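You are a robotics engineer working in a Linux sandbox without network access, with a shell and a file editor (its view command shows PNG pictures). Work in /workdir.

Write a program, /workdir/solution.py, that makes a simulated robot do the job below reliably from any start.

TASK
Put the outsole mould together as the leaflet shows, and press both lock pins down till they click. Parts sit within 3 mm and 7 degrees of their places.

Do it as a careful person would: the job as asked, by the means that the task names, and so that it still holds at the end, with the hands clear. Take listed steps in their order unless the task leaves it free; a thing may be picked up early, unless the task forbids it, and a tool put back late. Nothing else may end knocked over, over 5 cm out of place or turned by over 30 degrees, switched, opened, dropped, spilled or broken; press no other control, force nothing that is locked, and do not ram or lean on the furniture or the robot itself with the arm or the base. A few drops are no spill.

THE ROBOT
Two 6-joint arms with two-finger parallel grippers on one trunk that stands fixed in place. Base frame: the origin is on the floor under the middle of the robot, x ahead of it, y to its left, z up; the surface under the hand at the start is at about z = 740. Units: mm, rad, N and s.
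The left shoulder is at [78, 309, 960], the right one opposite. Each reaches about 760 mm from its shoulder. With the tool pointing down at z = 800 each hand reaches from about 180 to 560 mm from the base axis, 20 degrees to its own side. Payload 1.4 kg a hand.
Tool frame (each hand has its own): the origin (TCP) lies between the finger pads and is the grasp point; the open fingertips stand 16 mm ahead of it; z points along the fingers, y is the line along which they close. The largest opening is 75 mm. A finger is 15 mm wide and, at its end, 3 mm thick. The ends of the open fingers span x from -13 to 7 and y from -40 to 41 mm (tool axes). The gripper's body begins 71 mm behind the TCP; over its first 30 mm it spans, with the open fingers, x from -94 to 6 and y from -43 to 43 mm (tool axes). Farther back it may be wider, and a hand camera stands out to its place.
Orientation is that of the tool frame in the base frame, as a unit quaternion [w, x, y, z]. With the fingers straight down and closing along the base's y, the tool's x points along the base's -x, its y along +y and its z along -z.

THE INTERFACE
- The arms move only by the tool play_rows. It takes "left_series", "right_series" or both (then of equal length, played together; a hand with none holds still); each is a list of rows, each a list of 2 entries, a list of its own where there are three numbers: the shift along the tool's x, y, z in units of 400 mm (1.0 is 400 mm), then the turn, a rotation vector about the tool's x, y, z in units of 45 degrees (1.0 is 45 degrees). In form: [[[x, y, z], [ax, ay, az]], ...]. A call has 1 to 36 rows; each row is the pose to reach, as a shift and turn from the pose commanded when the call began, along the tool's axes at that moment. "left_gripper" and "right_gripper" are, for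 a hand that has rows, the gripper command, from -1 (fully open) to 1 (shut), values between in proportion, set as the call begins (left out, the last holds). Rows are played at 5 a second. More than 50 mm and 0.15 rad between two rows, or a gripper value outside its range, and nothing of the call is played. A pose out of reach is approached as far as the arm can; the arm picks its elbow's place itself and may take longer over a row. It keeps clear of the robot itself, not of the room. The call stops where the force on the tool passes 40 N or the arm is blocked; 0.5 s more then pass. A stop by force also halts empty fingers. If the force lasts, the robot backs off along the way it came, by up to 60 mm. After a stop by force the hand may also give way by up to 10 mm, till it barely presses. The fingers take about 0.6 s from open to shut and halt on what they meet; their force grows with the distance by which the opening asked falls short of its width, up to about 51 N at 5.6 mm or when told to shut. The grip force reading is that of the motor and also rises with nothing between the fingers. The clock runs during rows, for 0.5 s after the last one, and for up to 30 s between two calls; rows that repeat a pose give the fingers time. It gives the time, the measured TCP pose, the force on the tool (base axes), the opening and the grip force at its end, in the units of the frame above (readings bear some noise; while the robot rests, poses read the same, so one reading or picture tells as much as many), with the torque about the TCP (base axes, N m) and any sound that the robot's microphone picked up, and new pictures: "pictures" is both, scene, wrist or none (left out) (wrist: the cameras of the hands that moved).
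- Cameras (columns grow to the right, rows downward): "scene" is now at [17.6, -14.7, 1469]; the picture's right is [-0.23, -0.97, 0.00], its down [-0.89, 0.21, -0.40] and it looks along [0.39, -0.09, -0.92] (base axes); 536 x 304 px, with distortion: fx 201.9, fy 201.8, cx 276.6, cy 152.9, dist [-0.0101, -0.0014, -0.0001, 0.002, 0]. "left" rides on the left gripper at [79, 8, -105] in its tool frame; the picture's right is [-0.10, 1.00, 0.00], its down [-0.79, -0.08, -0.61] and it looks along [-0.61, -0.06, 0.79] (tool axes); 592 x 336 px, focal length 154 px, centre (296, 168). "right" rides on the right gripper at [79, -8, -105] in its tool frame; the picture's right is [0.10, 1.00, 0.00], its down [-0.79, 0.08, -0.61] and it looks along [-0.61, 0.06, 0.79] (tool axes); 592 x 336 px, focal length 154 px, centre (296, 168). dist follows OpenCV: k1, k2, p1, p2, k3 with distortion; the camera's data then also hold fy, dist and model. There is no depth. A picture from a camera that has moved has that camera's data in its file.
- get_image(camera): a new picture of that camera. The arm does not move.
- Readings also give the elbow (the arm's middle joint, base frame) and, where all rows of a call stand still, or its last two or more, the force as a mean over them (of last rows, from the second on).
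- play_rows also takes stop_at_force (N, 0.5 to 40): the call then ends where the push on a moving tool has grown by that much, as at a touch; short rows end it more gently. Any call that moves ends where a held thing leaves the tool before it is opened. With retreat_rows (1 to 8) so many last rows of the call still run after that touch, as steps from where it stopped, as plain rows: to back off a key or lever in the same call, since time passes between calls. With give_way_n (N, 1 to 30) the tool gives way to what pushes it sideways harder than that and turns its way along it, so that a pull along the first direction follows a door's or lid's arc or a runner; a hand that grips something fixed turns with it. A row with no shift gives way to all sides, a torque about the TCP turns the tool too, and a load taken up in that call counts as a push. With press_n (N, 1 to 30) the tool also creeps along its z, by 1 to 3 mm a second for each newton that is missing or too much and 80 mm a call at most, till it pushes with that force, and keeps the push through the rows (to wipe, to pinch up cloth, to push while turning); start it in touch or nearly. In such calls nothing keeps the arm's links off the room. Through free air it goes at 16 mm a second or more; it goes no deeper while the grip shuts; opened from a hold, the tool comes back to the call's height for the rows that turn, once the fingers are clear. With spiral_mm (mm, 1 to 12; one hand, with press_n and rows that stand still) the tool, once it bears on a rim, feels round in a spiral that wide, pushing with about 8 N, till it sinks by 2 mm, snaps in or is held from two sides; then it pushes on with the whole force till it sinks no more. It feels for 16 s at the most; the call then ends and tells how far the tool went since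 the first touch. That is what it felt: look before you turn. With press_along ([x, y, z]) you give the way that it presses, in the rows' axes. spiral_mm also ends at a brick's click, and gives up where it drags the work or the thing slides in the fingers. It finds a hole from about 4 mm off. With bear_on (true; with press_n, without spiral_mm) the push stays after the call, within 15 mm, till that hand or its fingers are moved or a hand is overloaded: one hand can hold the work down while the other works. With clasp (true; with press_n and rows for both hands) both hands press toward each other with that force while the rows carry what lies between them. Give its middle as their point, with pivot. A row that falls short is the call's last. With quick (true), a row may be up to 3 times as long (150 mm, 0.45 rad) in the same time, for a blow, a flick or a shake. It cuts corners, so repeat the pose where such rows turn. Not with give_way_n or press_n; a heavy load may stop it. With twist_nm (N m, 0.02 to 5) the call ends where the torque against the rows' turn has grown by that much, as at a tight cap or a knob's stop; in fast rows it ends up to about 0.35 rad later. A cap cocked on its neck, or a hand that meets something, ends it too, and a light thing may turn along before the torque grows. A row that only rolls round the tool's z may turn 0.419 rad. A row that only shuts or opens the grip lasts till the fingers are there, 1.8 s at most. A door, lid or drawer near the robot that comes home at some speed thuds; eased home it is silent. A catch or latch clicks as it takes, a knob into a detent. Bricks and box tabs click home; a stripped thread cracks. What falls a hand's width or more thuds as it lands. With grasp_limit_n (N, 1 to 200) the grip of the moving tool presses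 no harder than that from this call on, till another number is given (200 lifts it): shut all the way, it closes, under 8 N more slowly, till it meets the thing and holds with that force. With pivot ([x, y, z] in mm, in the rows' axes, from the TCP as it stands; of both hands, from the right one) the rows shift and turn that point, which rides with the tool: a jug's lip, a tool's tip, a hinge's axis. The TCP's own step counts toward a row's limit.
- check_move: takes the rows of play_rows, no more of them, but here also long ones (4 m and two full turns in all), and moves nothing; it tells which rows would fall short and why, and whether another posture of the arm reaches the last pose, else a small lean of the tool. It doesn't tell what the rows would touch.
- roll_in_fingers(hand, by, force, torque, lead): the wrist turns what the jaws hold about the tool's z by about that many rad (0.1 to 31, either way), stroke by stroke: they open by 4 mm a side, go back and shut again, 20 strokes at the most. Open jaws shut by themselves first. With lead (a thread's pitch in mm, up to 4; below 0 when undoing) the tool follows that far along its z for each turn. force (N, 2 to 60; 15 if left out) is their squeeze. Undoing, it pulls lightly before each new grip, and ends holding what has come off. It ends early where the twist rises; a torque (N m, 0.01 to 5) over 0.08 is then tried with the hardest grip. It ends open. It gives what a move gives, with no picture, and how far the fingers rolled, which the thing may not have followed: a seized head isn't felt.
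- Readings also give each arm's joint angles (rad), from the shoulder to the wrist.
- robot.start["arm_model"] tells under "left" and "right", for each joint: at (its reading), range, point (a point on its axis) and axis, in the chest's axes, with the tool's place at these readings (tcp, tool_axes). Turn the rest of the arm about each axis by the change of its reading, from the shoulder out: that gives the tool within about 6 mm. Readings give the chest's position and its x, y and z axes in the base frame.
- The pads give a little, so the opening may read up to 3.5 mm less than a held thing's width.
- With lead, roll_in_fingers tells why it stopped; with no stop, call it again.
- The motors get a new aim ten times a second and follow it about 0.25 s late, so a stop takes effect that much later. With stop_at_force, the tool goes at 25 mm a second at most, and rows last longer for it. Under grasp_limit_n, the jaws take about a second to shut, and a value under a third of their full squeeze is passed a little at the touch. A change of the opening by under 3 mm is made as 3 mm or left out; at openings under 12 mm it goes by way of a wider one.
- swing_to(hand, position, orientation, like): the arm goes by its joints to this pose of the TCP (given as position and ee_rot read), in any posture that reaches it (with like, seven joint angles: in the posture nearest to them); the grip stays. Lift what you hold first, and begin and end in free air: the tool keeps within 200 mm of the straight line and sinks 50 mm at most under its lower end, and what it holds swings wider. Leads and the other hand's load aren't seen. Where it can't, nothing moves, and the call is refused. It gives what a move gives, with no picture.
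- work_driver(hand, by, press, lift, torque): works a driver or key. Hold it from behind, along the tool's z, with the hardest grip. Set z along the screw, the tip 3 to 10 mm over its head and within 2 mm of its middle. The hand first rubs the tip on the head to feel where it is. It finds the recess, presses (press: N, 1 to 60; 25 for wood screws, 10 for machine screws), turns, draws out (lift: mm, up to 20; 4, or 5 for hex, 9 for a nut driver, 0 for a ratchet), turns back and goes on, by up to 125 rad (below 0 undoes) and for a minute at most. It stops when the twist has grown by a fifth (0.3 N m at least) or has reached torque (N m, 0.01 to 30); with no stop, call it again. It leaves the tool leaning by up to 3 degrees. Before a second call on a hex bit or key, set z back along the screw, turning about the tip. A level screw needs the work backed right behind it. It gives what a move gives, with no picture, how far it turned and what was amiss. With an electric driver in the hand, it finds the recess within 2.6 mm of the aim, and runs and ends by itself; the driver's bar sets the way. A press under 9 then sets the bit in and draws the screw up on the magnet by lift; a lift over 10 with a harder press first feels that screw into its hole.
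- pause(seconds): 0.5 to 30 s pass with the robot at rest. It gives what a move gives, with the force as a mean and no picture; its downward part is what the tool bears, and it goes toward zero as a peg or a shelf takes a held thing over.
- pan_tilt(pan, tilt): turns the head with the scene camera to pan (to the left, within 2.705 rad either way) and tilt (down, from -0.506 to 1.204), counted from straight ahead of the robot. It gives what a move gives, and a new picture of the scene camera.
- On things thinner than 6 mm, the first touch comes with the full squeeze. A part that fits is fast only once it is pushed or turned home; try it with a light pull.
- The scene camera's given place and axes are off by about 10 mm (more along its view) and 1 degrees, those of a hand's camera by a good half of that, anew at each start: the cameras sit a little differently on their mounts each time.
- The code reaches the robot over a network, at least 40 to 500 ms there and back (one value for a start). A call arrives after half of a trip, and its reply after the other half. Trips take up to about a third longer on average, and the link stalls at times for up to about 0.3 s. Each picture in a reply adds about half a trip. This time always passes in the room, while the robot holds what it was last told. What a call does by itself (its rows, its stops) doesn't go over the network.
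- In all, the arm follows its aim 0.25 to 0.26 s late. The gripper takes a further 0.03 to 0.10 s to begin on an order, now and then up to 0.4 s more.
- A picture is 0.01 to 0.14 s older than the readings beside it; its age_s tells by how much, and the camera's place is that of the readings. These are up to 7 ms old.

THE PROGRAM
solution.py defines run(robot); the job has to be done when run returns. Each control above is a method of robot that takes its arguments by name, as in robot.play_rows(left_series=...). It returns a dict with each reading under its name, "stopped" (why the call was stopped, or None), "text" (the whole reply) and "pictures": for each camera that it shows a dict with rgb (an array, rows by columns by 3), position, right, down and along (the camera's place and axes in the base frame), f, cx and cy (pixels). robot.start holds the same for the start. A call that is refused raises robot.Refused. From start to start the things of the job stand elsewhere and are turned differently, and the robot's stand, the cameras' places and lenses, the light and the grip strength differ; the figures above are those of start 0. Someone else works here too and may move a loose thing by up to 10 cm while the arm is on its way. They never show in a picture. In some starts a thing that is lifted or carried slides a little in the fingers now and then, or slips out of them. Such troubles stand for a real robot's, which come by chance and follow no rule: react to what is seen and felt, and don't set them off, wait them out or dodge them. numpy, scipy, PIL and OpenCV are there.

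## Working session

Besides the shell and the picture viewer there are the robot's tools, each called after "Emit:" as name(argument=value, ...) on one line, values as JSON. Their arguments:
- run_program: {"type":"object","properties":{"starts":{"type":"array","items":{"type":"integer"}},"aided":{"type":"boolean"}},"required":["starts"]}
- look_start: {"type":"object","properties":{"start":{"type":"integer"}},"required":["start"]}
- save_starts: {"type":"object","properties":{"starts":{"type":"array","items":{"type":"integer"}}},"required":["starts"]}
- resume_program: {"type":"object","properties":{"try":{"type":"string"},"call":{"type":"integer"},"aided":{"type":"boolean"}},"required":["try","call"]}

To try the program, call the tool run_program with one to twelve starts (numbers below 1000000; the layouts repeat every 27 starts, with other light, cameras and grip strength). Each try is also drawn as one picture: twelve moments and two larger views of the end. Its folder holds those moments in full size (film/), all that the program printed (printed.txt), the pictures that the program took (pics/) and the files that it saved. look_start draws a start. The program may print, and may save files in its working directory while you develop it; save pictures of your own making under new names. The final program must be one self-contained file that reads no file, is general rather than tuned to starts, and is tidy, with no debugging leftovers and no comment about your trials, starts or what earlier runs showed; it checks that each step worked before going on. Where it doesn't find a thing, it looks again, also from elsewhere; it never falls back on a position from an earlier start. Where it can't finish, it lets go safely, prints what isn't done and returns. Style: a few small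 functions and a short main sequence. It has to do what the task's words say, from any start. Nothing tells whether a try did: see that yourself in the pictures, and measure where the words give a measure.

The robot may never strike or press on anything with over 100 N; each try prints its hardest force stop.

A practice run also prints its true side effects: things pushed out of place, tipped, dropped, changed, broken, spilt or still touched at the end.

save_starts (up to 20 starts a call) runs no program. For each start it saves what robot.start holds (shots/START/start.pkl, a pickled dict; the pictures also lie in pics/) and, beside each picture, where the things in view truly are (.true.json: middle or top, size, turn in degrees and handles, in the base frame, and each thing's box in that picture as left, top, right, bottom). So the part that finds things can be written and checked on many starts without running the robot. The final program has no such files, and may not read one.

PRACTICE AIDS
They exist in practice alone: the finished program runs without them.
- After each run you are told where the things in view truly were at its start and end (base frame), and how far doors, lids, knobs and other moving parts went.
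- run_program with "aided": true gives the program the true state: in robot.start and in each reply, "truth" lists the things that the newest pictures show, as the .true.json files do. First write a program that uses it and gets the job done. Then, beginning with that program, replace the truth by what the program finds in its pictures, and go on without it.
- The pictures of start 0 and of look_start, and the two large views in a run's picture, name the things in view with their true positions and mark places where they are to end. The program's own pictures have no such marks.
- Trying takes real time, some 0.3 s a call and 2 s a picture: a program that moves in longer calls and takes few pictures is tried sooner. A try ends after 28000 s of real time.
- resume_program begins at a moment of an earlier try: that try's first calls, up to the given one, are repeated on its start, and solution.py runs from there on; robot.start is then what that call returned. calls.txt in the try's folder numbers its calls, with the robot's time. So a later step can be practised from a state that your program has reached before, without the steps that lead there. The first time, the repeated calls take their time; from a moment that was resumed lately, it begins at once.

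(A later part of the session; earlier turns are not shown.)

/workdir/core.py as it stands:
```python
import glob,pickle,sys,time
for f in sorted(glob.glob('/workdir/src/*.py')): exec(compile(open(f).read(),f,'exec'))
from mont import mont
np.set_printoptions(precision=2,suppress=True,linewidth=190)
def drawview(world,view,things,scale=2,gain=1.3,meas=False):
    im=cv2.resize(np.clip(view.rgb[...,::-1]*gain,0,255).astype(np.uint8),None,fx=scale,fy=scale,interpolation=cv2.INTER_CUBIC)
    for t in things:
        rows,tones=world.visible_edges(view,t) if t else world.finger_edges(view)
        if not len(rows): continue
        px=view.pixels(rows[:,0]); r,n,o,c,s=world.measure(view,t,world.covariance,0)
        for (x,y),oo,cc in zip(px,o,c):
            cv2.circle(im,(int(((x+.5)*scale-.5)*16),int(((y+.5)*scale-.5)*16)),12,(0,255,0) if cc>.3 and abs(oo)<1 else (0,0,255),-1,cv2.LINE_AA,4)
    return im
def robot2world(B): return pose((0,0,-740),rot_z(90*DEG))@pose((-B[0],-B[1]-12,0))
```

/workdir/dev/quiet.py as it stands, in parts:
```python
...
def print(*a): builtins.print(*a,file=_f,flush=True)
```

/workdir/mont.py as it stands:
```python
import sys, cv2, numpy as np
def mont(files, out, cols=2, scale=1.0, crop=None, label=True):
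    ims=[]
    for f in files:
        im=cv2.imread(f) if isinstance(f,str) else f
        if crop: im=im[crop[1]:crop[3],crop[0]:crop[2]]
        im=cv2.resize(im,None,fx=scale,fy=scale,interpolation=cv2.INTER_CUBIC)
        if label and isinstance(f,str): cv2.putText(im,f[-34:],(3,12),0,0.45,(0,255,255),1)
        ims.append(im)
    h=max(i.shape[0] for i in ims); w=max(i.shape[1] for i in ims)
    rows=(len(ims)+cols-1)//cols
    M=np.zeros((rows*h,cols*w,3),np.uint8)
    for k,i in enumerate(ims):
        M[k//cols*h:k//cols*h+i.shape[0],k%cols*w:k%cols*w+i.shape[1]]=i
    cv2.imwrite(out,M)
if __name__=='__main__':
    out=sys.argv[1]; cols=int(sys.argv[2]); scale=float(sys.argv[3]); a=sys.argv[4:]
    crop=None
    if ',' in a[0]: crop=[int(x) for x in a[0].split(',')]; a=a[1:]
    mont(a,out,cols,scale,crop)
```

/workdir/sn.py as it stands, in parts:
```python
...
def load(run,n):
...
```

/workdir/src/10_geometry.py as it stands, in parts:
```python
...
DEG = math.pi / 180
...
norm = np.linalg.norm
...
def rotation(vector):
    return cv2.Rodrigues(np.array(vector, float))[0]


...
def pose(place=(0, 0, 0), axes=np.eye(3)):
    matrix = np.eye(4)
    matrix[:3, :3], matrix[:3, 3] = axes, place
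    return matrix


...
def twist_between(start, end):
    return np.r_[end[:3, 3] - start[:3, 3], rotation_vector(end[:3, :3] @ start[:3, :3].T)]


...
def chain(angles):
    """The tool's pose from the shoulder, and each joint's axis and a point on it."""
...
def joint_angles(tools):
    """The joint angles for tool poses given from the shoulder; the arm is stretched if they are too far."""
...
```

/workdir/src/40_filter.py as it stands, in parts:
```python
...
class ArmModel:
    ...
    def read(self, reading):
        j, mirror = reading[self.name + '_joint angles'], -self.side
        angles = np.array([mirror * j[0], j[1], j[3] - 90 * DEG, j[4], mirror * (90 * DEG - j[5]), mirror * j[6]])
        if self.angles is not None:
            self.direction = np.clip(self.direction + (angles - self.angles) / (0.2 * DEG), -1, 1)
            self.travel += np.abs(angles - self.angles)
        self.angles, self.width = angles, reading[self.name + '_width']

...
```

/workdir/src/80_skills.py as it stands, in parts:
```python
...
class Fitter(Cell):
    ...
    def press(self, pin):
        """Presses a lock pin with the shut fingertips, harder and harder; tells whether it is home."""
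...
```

```bash
cd /workdir; awk -F'[][]' '$2>=1190 && $2<=1260' runs/083_start39/out.txt | cut -c1-240
```

```text
[1190]  glide err [2.1 -5.1 -6. ] [-1. -0.5 0.1] F [2.1 -2.6 -1.6] T [117.9 -1.3 124.3]
[1191]  glide err [0.2 -1.6 -1.4] [-0.2 -0.1 0.2] F [1. -3.8 -0.8] T [116. 2.2 128.9]
[1192] look r [116. 2. 129.] inn [-0.1 -0.2 -0.4] bas87 rac61 bus80 gui88 fra14 lid63 loc26 ven77 ven22 q3 -0.4 | 
[1193]  glide err [-1.3 0.6 1.7] [0.2 0.3 -0. ] F [3.3 -4.6 -0.6] T [114.4 4.5 131.9]
[1194]  glide err [-0.3 -0.5 -1.2] [-0. -0. 0.1] F [-1.7 1.1 1.3] T [115.5 3.4 129.1]
[1195] look r [116. 3. 129.] inn [0.1 0.2 0.9] bas87 rac61 bus79 gui72 fra10 lid62 loc29 ven76 ven22 q3 -0.4 | 
[1196]  urge lag [-0.9 1.3 3.7] [0.4 0.2 0.1] F [-0.7 0. 1.8] T [114.8 5.4 126. ] G(94,1,40)t1 V(58,1,60)t0y161 L(118,2,36)t5 
[1197]  urge lag [5.5 -8.5 -11.9] [-2.5 -1.6 -0.1] F [3.9 -6.3 1.2] T [121.2 -4.5 114.1] G(94,1,40)t1 V(58,1,60)t0y161 L(118,2,36)t5 
[1198]  urge lag [1.5 -2.2 -3.6] [-0.6 -0.4 0.1] F [-2. 2.1 6.2] T [117.2 1.9 110.5] G(94,1,40)t1 V(58,1,60)t0y161 L(118,3,34)t7 
[1199]  urge lag [1. -2.3 -2.4] [-0.7 -0.2 -0.1] F [0.1 0.6 12.9] T [116.7 1.8 108.2] G(94,1,40)t1 V(58,1,60)t0y161 L(118,3,34)t7 
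[1200]  urge lag [0.5 -2.9 -0.9] [-0.7 0. 0. ] F [2.1 -4.4 13.2] T [116.2 1.1 107.3] G(94,1,40)t2 V(57,1,60)t0y161 L(117,3,34)t7 
[1201]  urge lag [0.8 -2.9 -1.7] [-0.9 -0.1 -0. ] F [0.5 -0.5 17. ] T [116.5 1.1 105.5] G(94,1,40)t2 V(57,1,60)t0y161 L(117,3,34)t7 
[1202]  urge lag [0.2 -2.8 -0.9] [-0.9 0.1 0.1] F [0.9 -3. 20.3] T [115.9 1.2 104.6] G(94,1,40)t2 V(57,1,60)t0y161 L(117,3,34)t7 
[1203]  urge lag [1. -4.1 -1.9] [-1.1 -0.1 0.1] F [1.5 -4.3 22.5] T [116.7 -0.1 102.7] G(94,1,40)t2 V(57,1,60)t0y161 L(117,3,34)t7 
[1204]  urge lag [2.3 -6.5 -7.5] [-1.9 -0.6 0. ] F [2.6 -6.1 24.7] T [118.1 -2.5 95.2] G(94,1,40)t2 V(57,1,60)t0y161 L(117,3,34)t7 
[1205] STOPPED stopped in row 4 (right hand): the arm was blocked (hand on something outside); the commanded pose is now the measured one
[1206] TROUBLE the right arm fell short: stopped in row 4 (right hand): the arm was blocked (hand on something outside); the commanded pose is now the measured one
[1208]  glide err [0. -0.4 -4.1] [-0.1 -0. -0. ] F [0.2 -1. -3.1] T [115.8 3.6 128.1]
[1209] look r [117. 4. 128.] inn [1.5 0.8 0.3] bas90 rac62 bus82 gui57 fra3 lid58 loc77 ven67 ven16 q3 -0.4 | 
[1209] == pressed False lock pin [113.8 6.7 32.4] yaw 0.2 up [3.1 -4.4] true err [-3.8 3.4 -0.7] yaw 260 tilt 2 G(94,-0,40)t2 V(57,1,60)t0y161 L(119,1,34)t2 
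[1209] == press lock pin [113.8 6.7 32.4] yaw 0.2 up [3.1 -4.4] true err [-3.8 3.4 -0.7] yaw 260 tilt 2
[1212] look r [119. 2. 134.] inn [0.5 -0. -0.4] bas89 rac63 bus87 gui67 fra5 lid54 loc97 ven55 q3 -0.5 | 
[1213]  glide err [1.5 2. 1.5] [0.3 0. -0.2] F [0.5 0.6 1.4] T [120. 1.6 118.4]
[1214]  glide err [1.7 0.4 -2.1] [-0.1 -0. -0.2] F [-1.1 0.9 0.8] T [120.2 0. 114.8]
[1215]  glide err [2.2 -0.3 -0.8] [-0.2 -0.2 -0.3] F [3.7 -4.8 -1.5] T [120.8 -0.6 116.1]
[1216]  glide err [0.5 2.4 1. ] [0.4 0.2 -0.2] F [1.4 -2.1 -0.4] T [119.1 2. 117.9]
[1217] look r [118. 2. 118.] inn [-1.5 -0.3 0.4] bas91 rac62 bus81 gui67 fra4 lid59 loc82 ven69 ven11 q3 -0.5 | 
[1218]  glide err [0.3 -0.6 -2.7] [-0.1 -0.1 -0.1] F [-2.2 1.6 1.2] T [119. -1.1 114.2]
[1219]  glide err [0.1 -1.1 -1.4] [-0.2 0.1 0. ] F [2.4 -2.8 -2.4] T [118.8 -1.6 115.6]
[1220]  glide err [-0.7 0.4 1.9] [0. 0.1 0.1] F [2.6 -3.2 -1.2] T [118. -0.1 118.8]
[1221]  glide err [-1.1 1.6 -0.4] [0.4 0.3 0. ] F [-3.9 4. 0.5] T [117.6 1. 116.6]
[1222] look r [118. -0. 115.] inn [-0. -1.1 -1.3] bas90 rac60 bus87 gui58 fra1 lid61 loc75 ven64 ven13 q3 -0.5 | 
[1223]  urge lag [-1.4 1.4 2.4] [0.4 0.4 0.1] F [0.6 -1.2 1.4] T [117.1 1. 111.3] G(94,-0,40)t2 V(57,1,60)t0y161 L(119,1,34)t2 
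[1224]  urge lag [-0.4 -0.4 -0.7] [-0.1 0.1 0.1] F [-1.1 1.2 4. ] T [118.1 -0.8 110.6] G(94,-0,40)t2 V(57,1,60)t0y161 L(119,-0,34)t1 
[1225]  urge lag [0.5 -2. -2.6] [-0.6 -0.2 0.1] F [3.5 -6.6 6.1] T [119. -2.4 108. ] G(94,-0,40)t1 V(58,-0,60)t0y161 L(119,-0,34)t0 
[1226]  urge lag [-0.4 -0.3 -0.1] [-0.1 0.2 0.1] F [0.2 -0.2 8.8] T [118.2 -0.7 107.9] G(94,-0,40)t1 V(58,-0,60)t0y161 L(119,1,34)t1 
[1227]  urge lag [0.6 -2.1 -2.2] [-0.6 -0.1 0.1] F [-2.4 2.2 13.3] T [119.1 -2.5 105.7] G(94,-0,40)t1 V(58,-0,60)t0y161 L(119,-0,34)t1 
[1228]  urge lag [-0.4 -0.5 -1.9] [-0.2 0.2 0.1] F [-1.3 2.5 16.3] T [118.2 -1. 103.8] G(94,-0,40)t1 V(58,-0,60)t0y161 L(119,2,33)t3 
[1229]  urge lag [-0.2 -1.4 -1.7] [-0.5 0.1 0.2] F [1. -2.4 18.1] T [118.3 -1.8 102. ] G(94,-0,40)t1 V(58,-0,60)t0y161 L(119,1,33)t3 
[1230] STOPPED stopped in row 4 (right hand): the arm was blocked (hand on something outside); the commanded pose is now the measured one
[1231] TROUBLE the right arm fell short: stopped in row 4 (right hand): the arm was blocked (hand on something outside); the commanded pose is now the measured one
[1233]  glide err [-0.4 -0.5 -3.6] [-0.4 -0.1 0.2] F [1.2 -0. -2.2] T [118.2 -0.9 128.7]
[1234] look r [118. 0. 131.] inn [-0.2 0.9 1.8] bas90 rac63 bus88 gui75 fra6 lid51 loc8 ven80 ven22 q3 -0.5 | 
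[1234] == pressed True lock pin [115.3 6.1 15.1] yaw -0.0 up [0.2 -2.1] true err [-3.9 5. -1.9] yaw 259 tilt 1 G(94,-0,40)t0 V(59,-0,60)t0y161 L(119,-0,18)t1 
[1234] == press lock pin [-117.6 -3.9 43.7] yaw -0.3 up [-4.1 1.3] true err [-1.2 -3.2 10.6] yaw 258 tilt 1
[1238] look l [-119. 0. 142.] inn [-0.5 -0.5 -0.1] bas78 rac83 bus76 gui53 fra3 lid41 loc30 ven84 ven72 q3 -0.6 | 
[1239]  glide err [-0.3 -0.9 -3.2] [-0.1 0.1 -0.1] F [0. 2.8 2.7] T [-121.7 -0.9 124.7]
[1240]  glide err [-0.3 -2.9 -3.1] [-0.6 0.1 -0.1] F [-1.2 -6.7 -1.3] T [-121.7 -2.9 124.8]
[1241]  glide err [0. -0.6 -0.8] [-0.1 0.1 0.2] F [-0.6 -5.8 -0.5] T [-121.4 -0.6 127.1]
[1242] look l [-121. -1. 128.] inn [0.2 0.1 0.6] bas75 rac82 bus80 gui72 fra4 lid43 loc32 ven77 ven76 q3 -0.5 | 
[1243]  urge lag [-0.1 0.6 -0. ] [0.1 0. 0.2] F [0.7 1. 2.1] T [-121.5 0.5 119.9] G(-94,0,40)t0 V(-66,1,60)t0y-127 L(-119,0,34)t1 
[1244]  urge lag [-0.6 -3.7 -3.3] [-0.8 0.1 -0.3] F [0.7 3.4 1. ] T [-121.9 -3.7 116.6] G(-94,0,40)t0 V(-66,1,60)t0y-127 L(-119,0,34)t1 
[1245]  urge lag [-1. -5. -6.6] [-1.5 0.3 0. ] F [-0.1 2.9 9.1] T [-122.4 -5. 110. ] G(-94,0,40)t0 V(-66,1,60)t0y-127 L(-119,0,33)t1 
[1246]  urge lag [-0.8 -3.5 -0.4] [-0.7 0.3 0. ] F [-0.3 2.7 9. ] T [-122.2 -3.6 109.7] G(-94,0,40)t0 V(-66,1,60)t0y-127 L(-119,1,33)t2 
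[1247]  urge lag [-0.4 -1.1 -1.1] [-0.4 0.2 0. ] F [-0.9 -5.3 12.6] T [-121.7 -1.2 108.6] G(-94,0,40)t1 V(-66,1,60)t0y-127 L(-119,2,33)t4 
[1248]  urge lag [-0.1 -1.4 -0.6] [-0. 0.1 -0. ] F [-0.1 2.5 14.4] T [-121.5 -1.5 108. ] G(-94,0,40)t1 V(-66,1,60)t0y-127 L(-119,2,33)t5 
[1249]  urge lag [-0.7 -0.6 -0.3] [-0.3 0.3 -0.1] F [-0.3 -3.9 18.6] T [-122.1 -0.7 107.7] G(-94,1,40)t1 V(-66,1,60)t0y-127 L(-119,3,33)t6 
[1250]  urge lag [-0.7 -1.1 -0.8] [-0. 0.3 -0.1] F [-0.8 -5.9 17.9] T [-122.1 -1.1 106.9] G(-94,1,40)t1 V(-66,1,60)t0y-127 L(-119,3,33)t5 
[1251]  urge lag [-0.3 -0.9 -0.1] [-0.4 0.3 -0.1] F [-1.4 -3.1 23.6] T [-121.7 -1. 106.7] G(-94,1,40)t1 V(-66,1,60)t0y-127 L(-119,3,33)t5 
[1252] SOUND heard: snap
[1252]  urge lag [-1.5 -6.9 -16.9] [-1.9 0.5 -0.1] F [-0.5 -2.1 19.8] T [-122.9 -7. 89.8] G(-94,0,40)t0 V(-66,0,60)t0y-127 L(-119,0,16)t2 
[1253]  urge lag [0.3 0.1 2.8] [-0.1 0. -0. ] F [-0.2 -1.5 4. ] T [-122.6 -6.8 92.7] G(-94,0,40)t0 V(-66,0,60)t0y-127 L(-119,0,16)t2 
[1255]  glide err [-0.1 0.2 -1.1] [-0.1 0.1 0. ] F [-0.7 -0.7 -2.4] T [-121.5 0.1 131.2]
[1256] look l [-122. 0. 131.] inn [-0.5 0.3 0.2] bas75 rac83 bus78 gui59 fra2 lid41 loc99 ven73 ven65 q3 -0.5 | 
[1256] == pressed True lock pin [-118.8 -3.1 16.2] yaw -0.0 up [-1.2 1. ] true err [-0.7 -2.6 1.2] yaw 258 tilt 2 G(-94,0,40)t0 V(-66,0,60)t0y-127 L(-119,0,16)t2 
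[1256] ===== mend
[1258] look l [-30. 22. 122.] inn [0.3 -0.1 0.1] bas66 bus91 gui68 gui73 fra3 lid40 loc90 loc60 ven60 ven88 q3 -0.3 | 
[1258] == seated True bush [-36.5 -0.6 51.5] yaw -0.9 up [-0.1 -0.2] true err [-0.9 -0.6 1.5] yaw 270 tilt 0
[1260] look l [64. 15. 113.] inn [-0.8 -0.1 -0.2] bas72 bus76 gui67 fra3 lid37 loc69 ven89 q3 -0.2 | 
[1260] == seated True vent [56.7 -0.8 51.3] yaw -0.4 up [0.1 -1.1] true err [-1.5 -1. 1.3] yaw 251 tilt 0
```

```bash
cd /workdir; cat sn.py; sed -n 1,153p src/10_geometry.py | sed -n 60,153p
```

```text
from core import *
import core,functools
class Fake:
    Refused=Exception
    def __init__(s,st): s.start=st
@functools.lru_cache(2)
def files(run): return pickle.load(open(f'/workdir/runs/{run}/log.pkl','rb')),pickle.load(open(f'/workdir/runs/{run}/snap.pkl','rb'))
def load(run,n):
    (st,L),S=files(run); S=S[n]; c=[x for x in (globals().get('Fitter'),globals().get('Cell')) if x][0](Fake(st)); A={a.name:a for a in c.arms}
    for t in list(c.things): c.remove(t)
    for name,where,h in S['things']:
        t=c.add(name,where.copy(),np.zeros(6)); t.holder=A.get(h)
        if h: A[h].load=t
    c.base=c.things[0]; c.covariance=np.float64(S['cov'])
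    for h,d in S['arms'].items():
        A[h].__dict__.update({k:({kk:vv.copy() for kk,vv in v.items()} if k=='errors' else v) for k,v in d.items()}); A[h].aim=A[h].angles
    a=A[S['arm']]; c.arm=a
    return c,a,View(a,L[n-1][2]['pictures'][a.name])
def ortho(v,M,z,w,h,res):
    u,t=np.meshgrid((np.arange(int(w*res))+.5)/res-w/2,-((np.arange(int(h*res))+.5)/res-h/2))
    P=moved(M,np.stack([u,t,np.full_like(u,z)],-1)); return np.clip(sampled(v.rgb,v.pixels(P))[...,::-1]*150/np.exp(v.arm.table_light),0,255).astype(np.uint8)
def crop(c,v,point,things,half=45,scale=6):
    im=drawview(c,v,[t for t in things if t.prisms[0].tone],scale); x,y=np.int32(v.pixels(np.array(point,float))*scale); im=np.pad(im,((half*scale,)*2,(half*scale,)*2,(0,0)))
    return im[y:y+2*half*scale,x:x+2*half*scale]
def inverse(matrix):
    return pose(-matrix[:3, :3].T @ matrix[:3, 3], matrix[:3, :3].T)


def moved(matrix, points):
    return np.asarray(points) @ matrix[:3, :3].T + matrix[:3, 3]


def nudged(matrix, twist):
    """The pose shifted by twist[:3] and turned about its own origin by twist[3:]."""
    return pose(matrix[:3, 3] + twist[:3], rotation(twist[3:]) @ matrix[:3, :3])


def twist_between(start, end):
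    return np.r_[end[:3, 3] - start[:3, 3], rotation_vector(end[:3, :3] @ start[:3, :3].T)]


def carried_twist(frame, other):
    """The matrix that gives the twist of another frame which rides on the first."""
    matrix = np.eye(6)
    matrix[:3, 3:] = np.cross(np.eye(3), other[:3, 3] - frame[:3, 3]).T
    return matrix


def raised(matrix, height):
    return pose(UP * height) @ matrix


def heading(matrix, axis=0):
    return math.atan2(matrix[1, axis], matrix[0, axis])


def wrapped(angle):
    return (angle + math.pi) % (2 * math.pi) - math.pi


def unit(vectors):
    return vectors / np.maximum(norm(vectors, axis=-1, keepdims=True), 1e-9)


def hand_axes(yaw, pitch):
    """Fingers down, closing level, and leaning by pitch towards the heading yaw."""
    return rot_z(yaw) @ rot_y(-pitch) @ np.diag([-1.0, 1.0, -1.0])


# ---------------------------------------------------------------- arm kinematics

JOINTS = [(rot_z, 2, (20, 0, 0)), (rot_y, 1, (0, 0, 264)), (rot_y, 1, (245, 0, 60)),
          (rot_y, 1, (74, 0, 0)), (rot_z, 2, (35.3, 0, 0)), (rot_x, 0, (131, 0, -44))]
FLANGE = rot_y(90 * DEG)
JOINT_LOW = np.array([-1.5, -0.3, -1.15, -1.535, -1.535, -2.059])
JOINT_HIGH = np.array([1.5, 2.059, 1.483, 1.535, 1.535, 2.059])


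def chain(angles):
    """The tool's pose from the shoulder, and each joint's axis and a point on it."""
    place, axes, pivots, spindles = np.zeros(3), np.eye(3), [], []
    for angle, (turn, axis, link) in zip(angles, JOINTS):
        pivots.append(place)
        spindles.append(axes[:, axis])
        axes = axes @ turn(angle)
        place = place + axes @ link
    return pose(place, axes @ FLANGE), np.array(spindles), np.array(pivots)


def jacobian(angles):
    tool, spindles, pivots = chain(angles)
    return np.vstack([np.cross(spindles, tool[:3, 3] - pivots).T, spindles.T])


def joint_angles(tools):
    """The joint angles for tool poses given from the shoulder; the arm is stretched if they are too far."""
    x, y, up = np.moveaxis(tools[..., :3, 3] - tools[..., :3, :3] @ (44, 0, 166.3), -1, 0)
    swing, axes = np.arctan2(y, x), tools[..., :3, :3] @ FLANGE.T
    cos, sin = np.cos(swing)[..., None], np.sin(swing)[..., None]
    ahead, across = cos * axes[..., 0, :] + sin * axes[..., 1, :], cos * axes[..., 1, :] - sin * axes[..., 0, :]
    dip = np.arctan2(-axes[..., 2, 0], ahead[..., 0])
    out, up = np.hypot(x, y) - 20 - 74 * np.cos(dip), up + 74 * np.sin(dip)
    forearm = math.hypot(245, 60)
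    cosine = (out ** 2 + up ** 2 - 264 ** 2 - forearm ** 2) / (2 * 264 * forearm)
    bend = np.arccos(np.clip(cosine, -1, 1))
    shoulder = np.arctan2(out, up) - np.arctan2(forearm * np.sin(bend), 264 + forearm * cosine)
    elbow = bend - math.atan2(245, 60)
    return np.stack([swing, shoulder, elbow, dip - shoulder - elbow, np.arcsin(np.clip(across[..., 0], -1, 1)),
                     np.arctan2(-across[..., 2], across[..., 1])], -1)


def gravity_torques(angles):
    """Roughly what the arm's own weight asks of each joint, in N m."""
    tool, spindles, pivots = chain(angles)
    centres = np.vstack([(pivots[1:4] + pivots[2:5]) / 2, pivots[4], moved(tool, (-35, 0, -90))])
    weights = np.array([14.4, 9.6, 4.6, 3.9, 7.8])[:, None] * -UP / 1000
    return np.array([0] + [np.cross(centres[j - 1:] - pivots[j], weights[j - 1:]).sum(0) @ spindles[j]
                           for j in range(1, 6)])
```

```bash
cd /workdir; grep -c "was blocked" runs/0[6-8]*/out.txt | grep -v ":0"; python3 - <<'E'
import pickle
st,L=pickle.load(open('/workdir/runs/083_start30/log.pkl','rb'))
for n in (973,974):
    print(L[n-1][1]); print(L[n-1][2]['text'])
E
```

```text
runs/078_start14/out.txt:3
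runs/079_start14/out.txt:3
runs/083_start28/out.txt:4
runs/083_start30/out.txt:6
runs/083_start39/out.txt:4
runs/083_start41/out.txt:4
{'left_series': [[[np.float64(0.01728753582656324), np.float64(-0.001874803052193822), np.float64(0.019732348224786166)], [np.float64(0.008542189563977783), np.float64(0.025432294320278048), np.float64(-0.004799302667523777)]], [[np.float64(0.04051419335179062), np.float64(-0.0026062300659370073), np.float64(0.02558005622543064)], [np.float64(0.009621968807153058), np.float64(0.06126757372004425), np.float64(-0.004018210406951278)]], [[np.float64(0.06372516801102833), np.float64(-0.0033233134636836636), np.float64(0.030874985773137097)], [np.float64(0.010700626914513562), np.float64(0.0971031857127786), np.float64(-0.003246974784417895)]], [[np.float64(0.08690619248729277), np.float64(-0.004025868871885923), np.float64(0.0356194286993437)], [np.float64(0.011778102576262038), np.float64(0.13293912647619469), np.float64(-0.002485463202446966)]]]}
t: 2036.6
left_position: [600.9, 33.7, 848.7]
left_ee_rot: [0.359, 0.222, 0.904, -0.065]
left_wrist_force: [2.5, -1.1, 8.6]
left_torque: [-0.02, -0.06, -0.01]
left_width: 0.0
left_grasp_force: 37.0
left_joint angles: [0.469, 0.911, 0.0, 1.168, 0.316, 1.606, -0.024]
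left_elbow: [263.8, 197.0, 1121.9]
right_position: [261.8, -435.9, 968.3]
right_ee_rot: [0.033, 0.295, 0.955, -0.011]
right_wrist_force: [2.0, -0.9, 0.0]
right_torque: [0.04, -0.07, 0.01]
right_width: 0.0
right_grasp_force: 35.5
right_joint angles: [-0.593, -0.005, 0.0, 1.868, 1.21, 1.573, 0.007]
right_elbow: [75.0, -310.0, 1223.9]
left joints allow a turn about the tool's z of: [2.094, -2.094]
chest position: [-0.1, 0.1, 960.0]
chest axes: [[1.0, 0.0, 0.0001], [0.0, 1.0, 0.0], [-0.0001, 0.0, 1.0]]
head pan, tilt: [-0.213, 0.951]
{'left_series': [[[np.float64(-0.0043623344717583735), np.float64(0.0017061452390707943), np.float64(-0.01597424306608275)], [np.float64(-0.008046935070738285), np.float64(-0.010096325499559824), np.float64(0.0013568947939685775)]], [[np.float64(0.01984678721963405), np.float64(0.0014688870442666902), np.float64(-0.009263379016741595)], [np.float64(-0.007571449303958083), np.float64(0.028966260620630735), np.float64(0.0021947813163638837)]], [[np.float64(0.04404517457795336), np.float64(0.0012386749456728108), np.float64(-0.0031946015112974636)], [np.float64(-0.007085232317353377), np.float64(0.06802861970452871), np.float64(0.003034020787838689)]], [[np.float64(0.06821454641471604), np.float64(0.0010155812747643111), np.float64(0.002234765446453366)], [np.float64(-0.00658808492230297), np.float64(0.10709074118870536), np.float64(0.003874793475157393)]]]}
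t: 2038.5
left_position: [600.1, 34.5, 846.0]
left_ee_rot: [0.36, 0.221, 0.904, -0.063]
left_wrist_force: [1.6, -0.8, 0.8]
left_torque: [-0.04, -0.04, 0.01]
left_width: 0.0
left_grasp_force: 37.6
left_joint angles: [0.469, 0.909, 0.0, 1.183, 0.3, 1.609, -0.024]
left_elbow: [263.8, 197.0, 1121.9]
right_position: [262.1, -435.6, 968.1]
right_ee_rot: [0.033, 0.295, 0.955, -0.011]
right_wrist_force: [0.2, -0.2, 0.9]
right_torque: [0.03, 0.02, -0.03]
right_width: 0.0
right_grasp_force: 36.1
right_joint angles: [-0.592, -0.005, 0.0, 1.869, 1.21, 1.571, 0.007]
right_elbow: [75.0, -310.0, 1223.9]
left joints allow a turn about the tool's z of: [2.094, -2.094]
chest position: [-0.0, 0.1, 960.0]
chest axes: [[1.0, 0.0, 0.0], [0.0, 1.0, 0.0], [0.0, 0.0, 1.0]]
head pan, tilt: [-0.213, 0.951]
stops so far: 1
stopped in row 4 (left hand): the arm was blocked (hand on something outside); the commanded pose is now the measured one
```

```bash
cd /workdir; cat > t_blk.py <<'E'
from core import *
import glob,re,sys
np.set_printoptions(precision=3,suppress=True,linewidth=200)
for run in sorted(glob.glob('runs/083_*'))+['runs/078_start14']:
    K=pickle.load(open(run+'/kin.pkl','rb')); st,L=pickle.load(open(run+'/log.pkl','rb'))
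    out=open(run+'/out.txt').read().split('\n')
    spans=[]; 
    for l in out:
        m=re.match(r'\[(\d+)\] == press(ed)? ',l)
        if m: spans.append(int(m[1]))
    for a,b in zip(spans[::2],spans[1::2]):
        rows=[]
        ks=[k for k in K if a<k[0]<=b]
        for i,k in enumerate(ks):
            n,name,aim0,ang,F,_,t=k
            if L[n-1][0]!='play_rows': continue
            ser=L[n-1][1].get(name+'_series')
            if not ser: continue
            T0=chain(aim0)[0]; s=ser[-1]; T=T0@pose(np.array(s[0])*400,rotation(np.array(s[1])*45*DEG))
            aim=joint_angles(T); tw=twist_between(chain(ang)[0],T)
            if norm(tw[:3])>35: rows.append(f"{n}{'STOP' if L[n-1][2]['stopped'] else ''}{'snap' if 'heard' in L[n-1][2]['text'] else ''}: d{norm(tw[:3]):.0f} r{norm(tw[3:]):.2f} q{np.round((aim-ang)[1:4],2)} F{F[2]:.0f}")
        T=chain(ang)[0]
        print(run[-7:],a,name,'pitch',round(math.degrees(math.acos(-T[2,2]))),'reach',round(norm(T[:2,3])),' | '.join(rows[-4:]))
E
python3 t_blk.py
```

```text
start28 806 right pitch 21 reach 497 820: d66 r0.20 q[0.08 0.04 0.08] F14 | 821: d85 r0.24 q[0.11 0.06 0.07] F17 | 822: d92 r0.27 q[0.11 0.07 0.09] F18 | 823snap: d99 r0.30 q[0.12 0.07 0.11] F19
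start28 827 left pitch 30 reach 555 841: d66 r0.18 q[0.07 0.05 0.07] F9 | 842: d96 r0.26 q[0.11 0.06 0.1 ] F15 | 843: d110 r0.32 q[0.11 0.08 0.14] F16 | 844STOP: d149 r0.44 q[0.16 0.09 0.19] F3
start28 848 left pitch 30 reach 553 860: d113 r0.31 q[0.13 0.07 0.12] F18 | 861: d126 r0.37 q[0.13 0.08 0.16] F18 | 862: d148 r0.42 q[0.17 0.09 0.16] F23 | 863STOP: d171 r0.51 q[0.18 0.1  0.22] F2
start28 867 left pitch 30 reach 555 877: d80 r0.23 q[0.08 0.05 0.1 ] F12 | 878: d103 r0.29 q[0.12 0.06 0.11] F17 | 879: d121 r0.34 q[0.13 0.08 0.13] F20 | 880snap: d124 r0.36 q[0.13 0.09 0.14] F19
start30 943 right pitch 29 reach 538 955: d38 r0.09 q[0.05 0.03 0.02] F8 | 956: d58 r0.13 q[0.08 0.03 0.01] F12 | 957: d62 r0.16 q[0.08 0.04 0.04] F12 | 958snap: d73 r0.17 q[0.1  0.04 0.03] F16
start30 962 left pitch 42 reach 601 972: d49 r0.15 q[0.03 0.02 0.09] F5 | 973: d86 r0.25 q[0.07 0.04 0.14] F9 | 974STOP: d109 r0.33 q[0.07 0.06 0.2 ] F1
start30 978 left pitch 43 reach 604 988: d60 r0.16 q[0.05 0.03 0.08] F6 | 989: d74 r0.22 q[0.05 0.04 0.12] F8 | 990STOP: d120 r0.35 q[0.09 0.06 0.2 ] F0
start30 994 left pitch 43 reach 597 1002: d60 r0.17 q[0.06 0.02 0.09] F7 | 1003: d83 r0.23 q[0.07 0.05 0.11] F8 | 1004STOP: d124 r0.36 q[0.1  0.06 0.21] F1
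start32 819 right pitch 20 reach 506 840: d46 r0.10 q[0.07 0.03 0.  ] F10 | 841: d54 r0.15 q[0.07 0.04 0.03] F12 | 842snap: d67 r0.18 q[0.09 0.05 0.04] F14
start32 846 left pitch 9 reach 456 858: d40 r0.11 q[0.05 0.04 0.01] F12 | 859: d56 r0.16 q[0.08 0.05 0.03] F14 | 860: d70 r0.20 q[0.1  0.06 0.04] F18 | 861snap: d71 r0.22 q[0.1  0.06 0.05] F18
start34 1093 right pitch 9 reach 433 1107: d38 r0.07 q[ 0.07  0.04 -0.03] F13 | 1108: d54 r0.09 q[ 0.1   0.05 -0.05] F18 | 1109: d57 r0.12 q[ 0.1   0.05 -0.03] F19 | 1110snap: d59 r0.14 q[ 0.1   0.05 -0.01] F17
start34 1114 left pitch 7 reach 425 1136: d53 r0.11 q[ 0.09  0.05 -0.03] F19 | 1137: d67 r0.16 q[ 0.11  0.06 -0.02] F22 | 1138: d57 r0.14 q[ 0.1   0.05 -0.01] F18 | 1139snap: d74 r0.15 q[ 0.13  0.06 -0.04] F25
start36 778 right pitch 24 reach 528 792: d51 r0.13 q[0.06 0.04 0.03] F11 | 793: d74 r0.19 q[0.1  0.04 0.04] F15 | 794: d81 r0.22 q[0.11 0.05 0.06] F17 | 795snap: d86 r0.23 q[0.11 0.06 0.06] F18
start36 799 left pitch 21 reach 515 819: d65 r0.18 q[0.08 0.05 0.05] F14 | 820: d86 r0.23 q[0.12 0.06 0.06] F17 | 821: d82 r0.24 q[0.1  0.05 0.08] F14 | 822snap: d104 r0.27 q[0.14 0.07 0.06] F22
start39 1183 right pitch 40 reach 577 1202: d121 r0.30 q[0.13 0.08 0.1 ] F20 | 1203: d139 r0.36 q[0.15 0.08 0.12] F22 | 1204: d150 r0.39 q[0.16 0.09 0.13] F25 | 1205STOP: d186 r0.46 q[0.22 0.11 0.14] F3
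start39 1209 right pitch 35 reach 573 1227: d96 r0.28 q[0.09 0.06 0.13] F13 | 1228: d112 r0.32 q[0.11 0.07 0.15] F16 | 1229: d134 r0.39 q[0.13 0.08 0.18] F18 | 1230STOP: d147 r0.44 q[0.14 0.08 0.22] F1
start39 1234 left pitch 16 reach 492 1249: d64 r0.10 q[ 0.11  0.04 -0.05] F19 | 1250: d66 r0.11 q[ 0.11  0.05 -0.05] F18 | 1251: d86 r0.15 q[ 0.14  0.06 -0.05] F24 | 1252snap: d72 r0.13 q[ 0.12  0.05 -0.04] F20
start40 843 right pitch 7 reach 456 854: d36 r0.09 q[ 0.06  0.03 -0.  ] F10 | 855: d51 r0.12 q[0.09 0.03 0.  ] F15 | 856: d53 r0.15 q[0.09 0.04 0.03] F14 | 857snap: d64 r0.15 q[ 0.1   0.06 -0.01] F18
start40 861 left pitch 11 reach 406 872: d35 r0.08 q[ 0.06  0.03 -0.02] F12 | 873: d41 r0.10 q[ 0.06  0.05 -0.01] F13 | 874: d42 r0.12 q[0.07 0.04 0.01] F12 | 875snap: d52 r0.13 q[ 0.08  0.05 -0.  ] F17
start41 906 right pitch 27 reach 541 920: d69 r0.21 q[0.07 0.04 0.09] F12 | 921: d93 r0.26 q[0.11 0.05 0.1 ] F15 | 922: d106 r0.32 q[0.11 0.07 0.15] F16 | 923STOP: d138 r0.43 q[0.13 0.09 0.21] F2
start41 927 right pitch 27 reach 539 939: d118 r0.35 q[0.13 0.08 0.14] F20 | 940: d120 r0.37 q[0.13 0.07 0.17] F19 | 941: d140 r0.41 q[0.16 0.09 0.16] F24 | 942STOPsnap: d145 r0.45 q[0.15 0.09 0.2 ] F2
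start41 946 left pitch 18 reach 501 958: d50 r0.14 q[0.06 0.04 0.05] F9 | 959: d76 r0.23 q[0.09 0.05 0.09] F15 | 960: d88 r0.28 q[0.1  0.07 0.11] F17 | 961snap: d92 r0.29 q[0.11 0.06 0.12] F15
```

```bash
cd /workdir; cat t_cap.py; python3 t_cap.py 083 2>&1 | cut -c1-220 | tail -30; grep -h "centred" runs/083_*/out.txt | cut -c1-200
```

```text
import pickle,glob,re,numpy as np,os,sys
def th(o):
    t=o.get('truth') or []
    return t['things'] if isinstance(t,dict) else t
for d in sorted(glob.glob('runs/0[4-9]*')):
    if not os.path.exists(d+'/log.pkl') or (len(sys.argv)>1 and d[5:8]<sys.argv[1]): continue
    try: st,L=pickle.load(open(d+'/log.pkl','rb'))
    except Exception as e: continue
    T=[th(l[2]) for l in L]
    B=None
    for o in [th(st)]+T:
        b=[x for x in o if x['name']=='pouring bush']
        if b: B=np.array([b[0]['centre'][0]+104,b[0]['centre'][1]-324.7,740]); 
        if b: break
    if B is None: continue
    if abs(b[0]['centre'][2]-779)>1:
        f=[x for o in T for x in o if x['name']=='mould frame']
        if not f: continue
        B=np.array([round((f[0]['centre'][0]-47)/50)*50+47,round((f[0]['centre'][1]-10)/50)*50+10.3,740])
    def P(t): p=t['centre']-B; return np.array([-p[1],p[0],p[2]])
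    for side in (1,-1):
        tr=[]
        for n,o in enumerate(T):
            p=[t for t in o if t['name']=='lock pin' and np.hypot(P(t)[0]-119*side,P(t)[1])<6 and P(t)[2]<95]
            if p: tr.append((n,p[0],o))
        for k in range(1,len(tr)):
            if P(tr[k-1][1])[2]-30>44.5>=P(tr[k][1])[2]-30:
                def S(j):
                    n,p,o=tr[min(j,len(tr)-1)]; q=P(p)
                    s=f"P({q[0]-119*side:.0f},{q[1]:.0f},{q[2]-30:.0f})t{p['tilt']}"
                    for t in o:
                        if t['name']=='mould lid': s+=f" L({P(t)[0]:.0f},{P(t)[1]:.0f})y{t['yaw']+90:.0f}"
                    for t in o:
                        if t['name']=='mould frame': s+=f" F({P(t)[0]:.0f},{P(t)[1]:.0f})"
                    s+=' '+''.join((f'v{P(t)[1]:.0f}' if abs(t['centre'][2]-800)<2.5 and t['tilt']<15 else 'X') for t in o if t['name']=='air vent')
                    return s
                n=tr[k][0]
                w=[(L[n][2][h+'_width']) for h in ('left','right')]
                print(d[5:],n+1,side,'held' if L[n][1].get('right_gripper',L[n][1].get('left_gripper')) is None and min(abs(x-18.5) for x in w)<2 else 'FREE',S(k-1),'>',S(k),'>',S(k+2))
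083_start28 671 1 FREE P(0,0,53)t1 L(1,0)y0 F(1,-1) v1v1 > P(2,-1,43)t4 L(1,0)y0 F(1,-1) v1v1 > P(2,-1,43)t4 L(1,0)y0 F(1,-1) v1v1
083_start28 791 -1 FREE P(1,0,46)t1 L(0,0)y0 F(1,-1) v1v1 > P(1,0,43)t1 L(0,0)y0 F(1,-1) v1v1 > P(1,0,43)t1 L(0,0)y0 F(1,-1) v1v1
083_start30 834 1 FREE P(1,-1,53)t1 L(1,-2)y0 F(1,-1) v-1v-2 > P(2,-2,39)t5 L(1,-2)y0 F(1,-1) v-1v-2 > P(2,-2,39)t5 L(1,-2)y0 F(1,-1) v-1v-2
083_start30 954 -1 FREE P(1,4,46)t6 L(1,0)y-1 F(1,-1) v0v1 > P(0,4,43)t8 L(1,0)y-1 F(1,-1) v0v1 > P(0,4,43)t8 L(1,0)y0 F(1,0) v0v1
083_start32 722 1 FREE P(0,0,52)t1 L(0,0)y0 F(-1,-1) v0v1 > P(0,-1,43)t2 L(0,0)y0 F(-1,-1) v0v1 > P(0,-1,43)t2 L(0,0)y0 F(-1,-1) v0v1
083_start32 804 -1 FREE P(0,0,51)t1 L(-1,0)y0 F(-1,-1) v0v1 > P(0,0,43)t1 L(-1,0)y0 F(-1,-1) v0v1 > P(0,0,43)t1 L(-1,0)y0 F(-1,-1) v0v1
083_start34 741 1 FREE P(1,-1,54)t1 L(0,-1)y0 F(-1,0) v-1v1 > P(0,0,35)t0 L(0,-1)y0 F(-1,-1) XX > P(0,0,35)t0 L(0,-1)y0 F(-1,-1) XX
083_start34 917 -1 FREE P(-1,0,47)t0 L(0,0)y0 F(-1,-1) XX > P(0,0,43)t1 L(0,0)y0 F(-1,-1) XX > P(0,0,43)t1 L(0,0)y0 F(-1,-1) Xv0
083_start36 655 1 FREE P(1,0,51)t0 L(0,0)y0 F(-1,0) v0v1 > P(-1,1,43)t2 L(0,0)y0 F(0,0) v0v1 > P(-1,1,43)t2 L(0,0)y0 F(0,0) v0v1
083_start36 764 -1 FREE P(0,-1,52)t1 L(0,0)y0 F(0,0) v0v1 > P(0,0,43)t1 L(0,0)y0 F(0,0) v0v1 > P(0,0,43)t1 L(0,0)y0 F(0,0) v0v1
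083_start39 749 1 held P(2,1,47)t4 L(0,-1)y1 F(-1,-1) v1v-1 > P(-2,3,43)t7 L(0,-1)y0 F(-1,-1) XX > P(-2,3,43)t7 L(0,-1)y0 F(-1,-1) XX
083_start39 775 -1 FREE P(0,0,52)t0 L(0,0)y0 F(-1,-1) XX > P(-1,0,43)t3 L(0,0)y0 F(-1,-1) XX > P(-2,1,43)t5 L(0,0)y0 F(-1,-1) XX
083_start40 754 1 FREE P(1,-1,52)t1 L(0,0)y0 F(0,-1) v0v-1 > P(1,-1,43)t2 L(0,0)y0 F(0,-1) v0v-1 > P(1,-1,43)t2 L(0,0)y0 F(0,-1) v0v-1
083_start40 827 -1 FREE P(0,0,52)t3 L(0,0)y0 F(0,-1) v0v-1 > P(1,-1,43)t3 L(0,0)y0 F(0,-1) v0v0 > P(1,-1,43)t3 L(0,0)y0 F(0,-1) v0v0
083_start41 766 1 FREE P(1,-1,52)t1 L(0,-1)y0 F(-1,-1) v0v-1 > P(0,-1,43)t2 L(0,-1)y0 F(-1,-1) v0v-1 > P(0,-1,43)t2 L(0,-1)y0 F(-1,-1) v0v-1
083_start41 892 -1 FREE P(0,0,53)t1 L(0,0)y0 F(-1,-1) v0v0 > P(-1,1,43)t3 L(0,0)y0 F(-1,-1) v0v0 > P(-1,1,43)t3 L(0,0)y0 F(-1,-1) v0v0
[670] == centred hole [0.79 1. ] pin [-0.07 -0.21 51.82] V(59,1,60)t0y-133 G(95,-0,40)t1 L(119,-0,53)t1 
[790] == centred hole [0.39 -0.44] pin [-0.49 -0.43 50.2 ] G(-94,0,40)t0 V(-66,1,60)t0y-135 L(-118,0,46)t1 
[833] == centred hole [0.7 0.18] pin [0.07 -0.14 50.69] V(59,-1,60)t0y-134 G(95,-1,40)t2 L(120,-1,53)t1 
[927] == centred hole [0.33 -0.34] pin [0.39 0.77 51.18] G(-94,1,40)t1 V(-65,1,60)t0y-151 L(-118,2,52)t0 
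[721] == centred hole [-0.02 0.12] pin [-0.26 -0.31 51. ] V(58,-0,60)t0y-150 G(94,-0,40)t0 L(119,-0,52)t1 
[803] == centred hole [0.01 0.21] pin [0.36 -0.24 49.4 ] G(-94,0,40)t0 V(-67,1,60)t0y151 L(-119,0,51)t1 
[740] == centred hole [-0.64 -0.3 ] pin [-0.37 -0.19 51.5 ] V(58,-1,60)t0y165 G(94,-0,40)t0 L(120,-1,54)t1 
[830] == centred hole [-0.02 -0.44] pin [-0.18 0.28 50.85] G(-94,0,40)t0 L(-120,0,53)t2 
[654] == centred hole [0.25 0.66] pin [0.67 -0.08 48.81] V(58,-0,60)t0y-120 G(94,-0,40)t0 L(120,-0,51)t0 
[763] == centred hole [0.73 -0.34] pin [-1.18 0.05 50.68] G(-94,0,40)t0 V(-65,1,60)t0y-151 L(-119,-1,52)t1 
[697] == centred hole [-0.4 0.25] pin [0.18 0.61 50.67] V(57,1,60)t0y-150 G(94,-0,40)t1 L(120,1,53)t3 
[774] == centred hole [-1.1 -1.67] pin [0.5 0.33 50.49] G(-94,0,40)t0 L(-119,0,52)t0 
[753] == centred hole [-0.29 0.63] pin [-0.26 -0.66 50.49] V(58,-0,60)t0y179 G(94,-0,40)t0 L(120,-1,52)t1 
[826] == centred hole [-0.1 -1.23] pin [0.27 0.46 51. ] G(-94,0,40)t0 V(-66,-1,60)t0y-45 L(-119,0,52)t3 
[765] == centred hole [-0.09 0.62] pin [-0.23 -0.06 55.8 ] V(59,-0,60)t0y-134 G(94,-0,40)t0 L(120,-1,52)t1 
[891] == centred hole [-0.05 0.16] pin [-0.5 -0.3 50.95] G(-94,0,40)t0 V(-66,0,60)t0y-164 L(-119,0,53)t1 
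```

```bash
cd /workdir; sed -n 1,110p src/40_filter.py; sed -n 1,60p src/20_shapes.py
```

```text
# ---------------------------------------------------------------- what is where

ARM_ERRORS = {
    'stand': np.array([100, 100, 2.5, 0.4 * DEG, 0.4 * DEG, 1 * DEG]),
    'offset': np.array([1.5, 2, 2, 2.5, 2.5, 2.5]) * DEG,
    'sag': np.array([0, 0.08, 0.15, 0.4, 0.4, 0.4]) * DEG,
    'play': np.array([0.05, 0.03, 0.03, 0.05, 0.05, 0.05]) * DEG,
    'lash': np.array([0, 0, 0, 0.08, 0.08, 0.08]) * DEG,
    'wobble': np.array([0.1, 0.08, 0.08, 0.15, 0.15, 0.15]) * DEG,
    'mount': np.array([6, 6, 8, 0.5 * DEG, 0.5 * DEG, 0.5 * DEG])}
USUAL_ERRORS = {
    'sag': np.array([0, 0.02, 0.04, 0.35, 0.45, 0.3]) * DEG,
    'play': np.array([-0.15, -0.02, 0, -0.03, -0.04, -0.03]) * DEG,
    'lash': np.array([0, 0, 0, 0.09, 0.08, 0.08]) * DEG}
# How far the outline of a thing may be shifted and swollen in one picture (pixels), and its size be off (mm²).
OUTLINE_ERRORS = np.array([0.16, 0.16, 1.4, 70])
TABLE_HEIGHT = 740
ALUMINIUM = 2.65e-5  # N per mm³


def matched(misfits, clear):
    """How well each edge of a thing was found; its outline as a whole may have swollen or shrunk a little."""
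    swelling = np.clip(misfits @ clear / (clear.sum() + 4), -0.8, 0.8)
    return clear * (np.abs(misfits - swelling) < 1)


class ArmModel:
    """Where an arm's tool and camera truly are, given its joint readings."""

    def __init__(self, name, reading):
        self.name, self.side = name, 1 if name == 'left' else -1
        self.shoulder = pose((60, 300 * self.side, 960))
        self.stand = pose((0, -520, -TABLE_HEIGHT), rot_z(90 * DEG)) @ self.shoulder
        self.errors = {key: np.zeros(6) + USUAL_ERRORS.get(key, 0) for key in ARM_ERRORS}
        self.table_hue = self.table_light = self.angles = self.load = self.other = None
        self.direction, self.travel = np.zeros(6), np.zeros(6)
        self.read(reading)

    def read(self, reading):
        j, mirror = reading[self.name + '_joint angles'], -self.side
        angles = np.array([mirror * j[0], j[1], j[3] - 90 * DEG, j[4], mirror * (90 * DEG - j[5]), mirror * j[6]])
        if self.angles is not None:
            self.direction = np.clip(self.direction + (angles - self.angles) / (0.2 * DEG), -1, 1)
            self.travel += np.abs(angles - self.angles)
        self.angles, self.width = angles, reading[self.name + '_width']

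    def causes(self, angles):
        """What each kind of joint error is proportional to."""
        load = gravity_torques(angles)
        return {'offset': 1, 'sag': load, 'play': self.direction, 'lash': np.tanh(load / 0.08), 'wobble': 1}

    def bias(self, angles):
        return sum(self.errors[key] * cause for key, cause in self.causes(angles).items())

    def root(self):
        return nudged(self.stand, self.errors['stand'])

    def tool(self, angles=None):
        angles = self.angles if angles is None else angles
        return self.root() @ chain(angles + self.bias(angles))[0]

    def mount(self):
        along, right = np.array([-0.609, -0.06 * self.side, 0.791]), np.array([-0.098 * self.side, 0.995, 0])
        axes = Rotation.from_matrix(np.c_[right, np.cross(along, right), along]).as_matrix()
        return nudged(pose((79.3, 7.8 * self.side, -105.4), axes), self.errors['mount'])


class Thing:
    """A part on the table or in the mould; while it is held, its pose is counted from the tool."""

    def __init__(self, name, where):
        self.name, self.prisms, self.pose, self.holder = name, SHAPES[name], where, None
        self.corners = corner_points(self.prisms)
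        self.middle = (self.corners.max(0) + self.corners.min(0)) / 2
        self.extent = self.corners.max(0) - self.middle
        self.weight = ALUMINIUM * sum(prism.volume for prism in self.prisms)

    def where(self):
        return self.holder.tool() @ self.pose if self.holder else self.pose

    def top(self):
        return moved(self.where(), UP * self.prisms[0].top)


class World:
    """A Kalman filter over the arms' errors and the things' poses, fed with edges in pictures."""

    def __init__(self, arms):
        self.arms, self.things, self.slots, self.covariance = arms, [], {}, np.zeros((0, 0))
        for arm, other in zip(arms, arms[::-1]):
            arm.other = other
            for key, spread in ARM_ERRORS.items():
                self.doubt((arm, key), spread)
        self.base = self.add('base', pose(), np.zeros(6))

    def doubt(self, key, spread, afresh=False):
        """Adds uncertainty to an entry of the filter, or starts the entry afresh."""
        if key not in self.slots:
            self.slots[key] = slice(len(self.covariance), len(self.covariance) + len(spread))
            self.covariance = np.pad(self.covariance, (0, len(spread)))
        slot = self.slots[key]
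        if afresh:
            self.covariance[slot, :] = self.covariance[:, slot] = 0
        self.covariance[slot, slot] += np.diag(np.square(spread)) if np.ndim(spread) == 1 else spread @ spread.T

    def add(self, name, where, spread):
        self.things.append(Thing(name, where))
        self.doubt(self.things[-1], spread)


# ---------------------------------------------------------------- shapes

def circle(radius, x=0.0, y=0.0):
    angles = np.linspace(0, 2 * math.pi, int(12 + 1.5 * radius), endpoint=False)
    radius /= math.cos(angles[1] / 2)
    return np.c_[x + radius * np.cos(angles), y + radius * np.sin(angles)]


def rectangle(length, width, x=0.0, y=0.0):
    return np.array([[-1, -1], [1, -1], [1, 1], [-1, 1]]) * (length / 2, width / 2) + (x, y)


def subdivided(outline, step):
    ends = np.roll(outline, -1, 0)
    return np.vstack([np.linspace(a, b, int(norm(b - a) / step) + 1, endpoint=False)
                      for a, b in zip(outline, ends)])


class Prism:
    """An upright slab: a counter-clockwise outline with holes, between two heights.

    tone names its colour, and shows tells whether its whole silhouette or only its top stands out.
    """

    def __init__(self, outline, bottom, top, tone, holes=(), shows='silhouette'):
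        self.outline = subdivided(outline, 5)
        self.holes = [subdivided(hole[::-1], 5) for hole in holes]
        self.bottom, self.top, self.tone, self.shows = bottom, top, tone, shows
        self.corner = outline.min(0) - 4
        solid = np.zeros(np.ceil((outline.max(0) + 4 - self.corner) * 4).astype(int)[::-1], np.uint8)
        loops = [np.round((loop - self.corner) * 64).astype(np.int32) for loop in [outline, *holes]]
        cv2.fillPoly(solid, loops, 1, shift=4)
        self.volume = solid.sum() / 16 * (top - bottom)
        self.field = (cv2.distanceTransform(1 - solid, cv2.DIST_L2, 5)
                      - cv2.distanceTransform(solid, cv2.DIST_L2, 5)) / 4

    def distance(self, points):
        """How far the points lie outside the slab; below zero inside it."""
        cells = (points[..., :2] - self.corner) * 4
        inside = np.clip(cells, 0, np.array(self.field.shape[::-1]) - 1)
        column, row = np.moveaxis(np.round(inside).astype(int), -1, 0)
        beside = self.field[row, column] + norm(cells - inside, axis=-1) / 4
        over = np.maximum(points[..., 2] - self.top, self.bottom - points[..., 2])
        return np.where(np.minimum(beside, over) > 0, np.hypot(beside, over), np.maximum(beside, over))

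    def hides(self, points, eye):
        """Which of the points this slab hides from the eye."""
        rays = eye - points
        low = np.r_[self.outline.min(0), self.bottom]
        high = np.r_[self.outline.max(0), self.top]
        crossings = (np.array([low, high])[:, None] - points) / np.where(np.abs(rays) < 1e-6, 1e-6, rays)
        enter, leave = np.maximum(crossings.min(0).max(1), 0), np.minimum(crossings.max(0).min(1), 1)
        hidden = enter < leave
        steps = np.linspace(enter[hidden], leave[hidden], 14)[1:-1, :, None]
        hidden[hidden] = (self.distance(points[hidden] + steps * rays[hidden]) < -0.7).any(0)
        return hidden

    def edges(self, eye):
```

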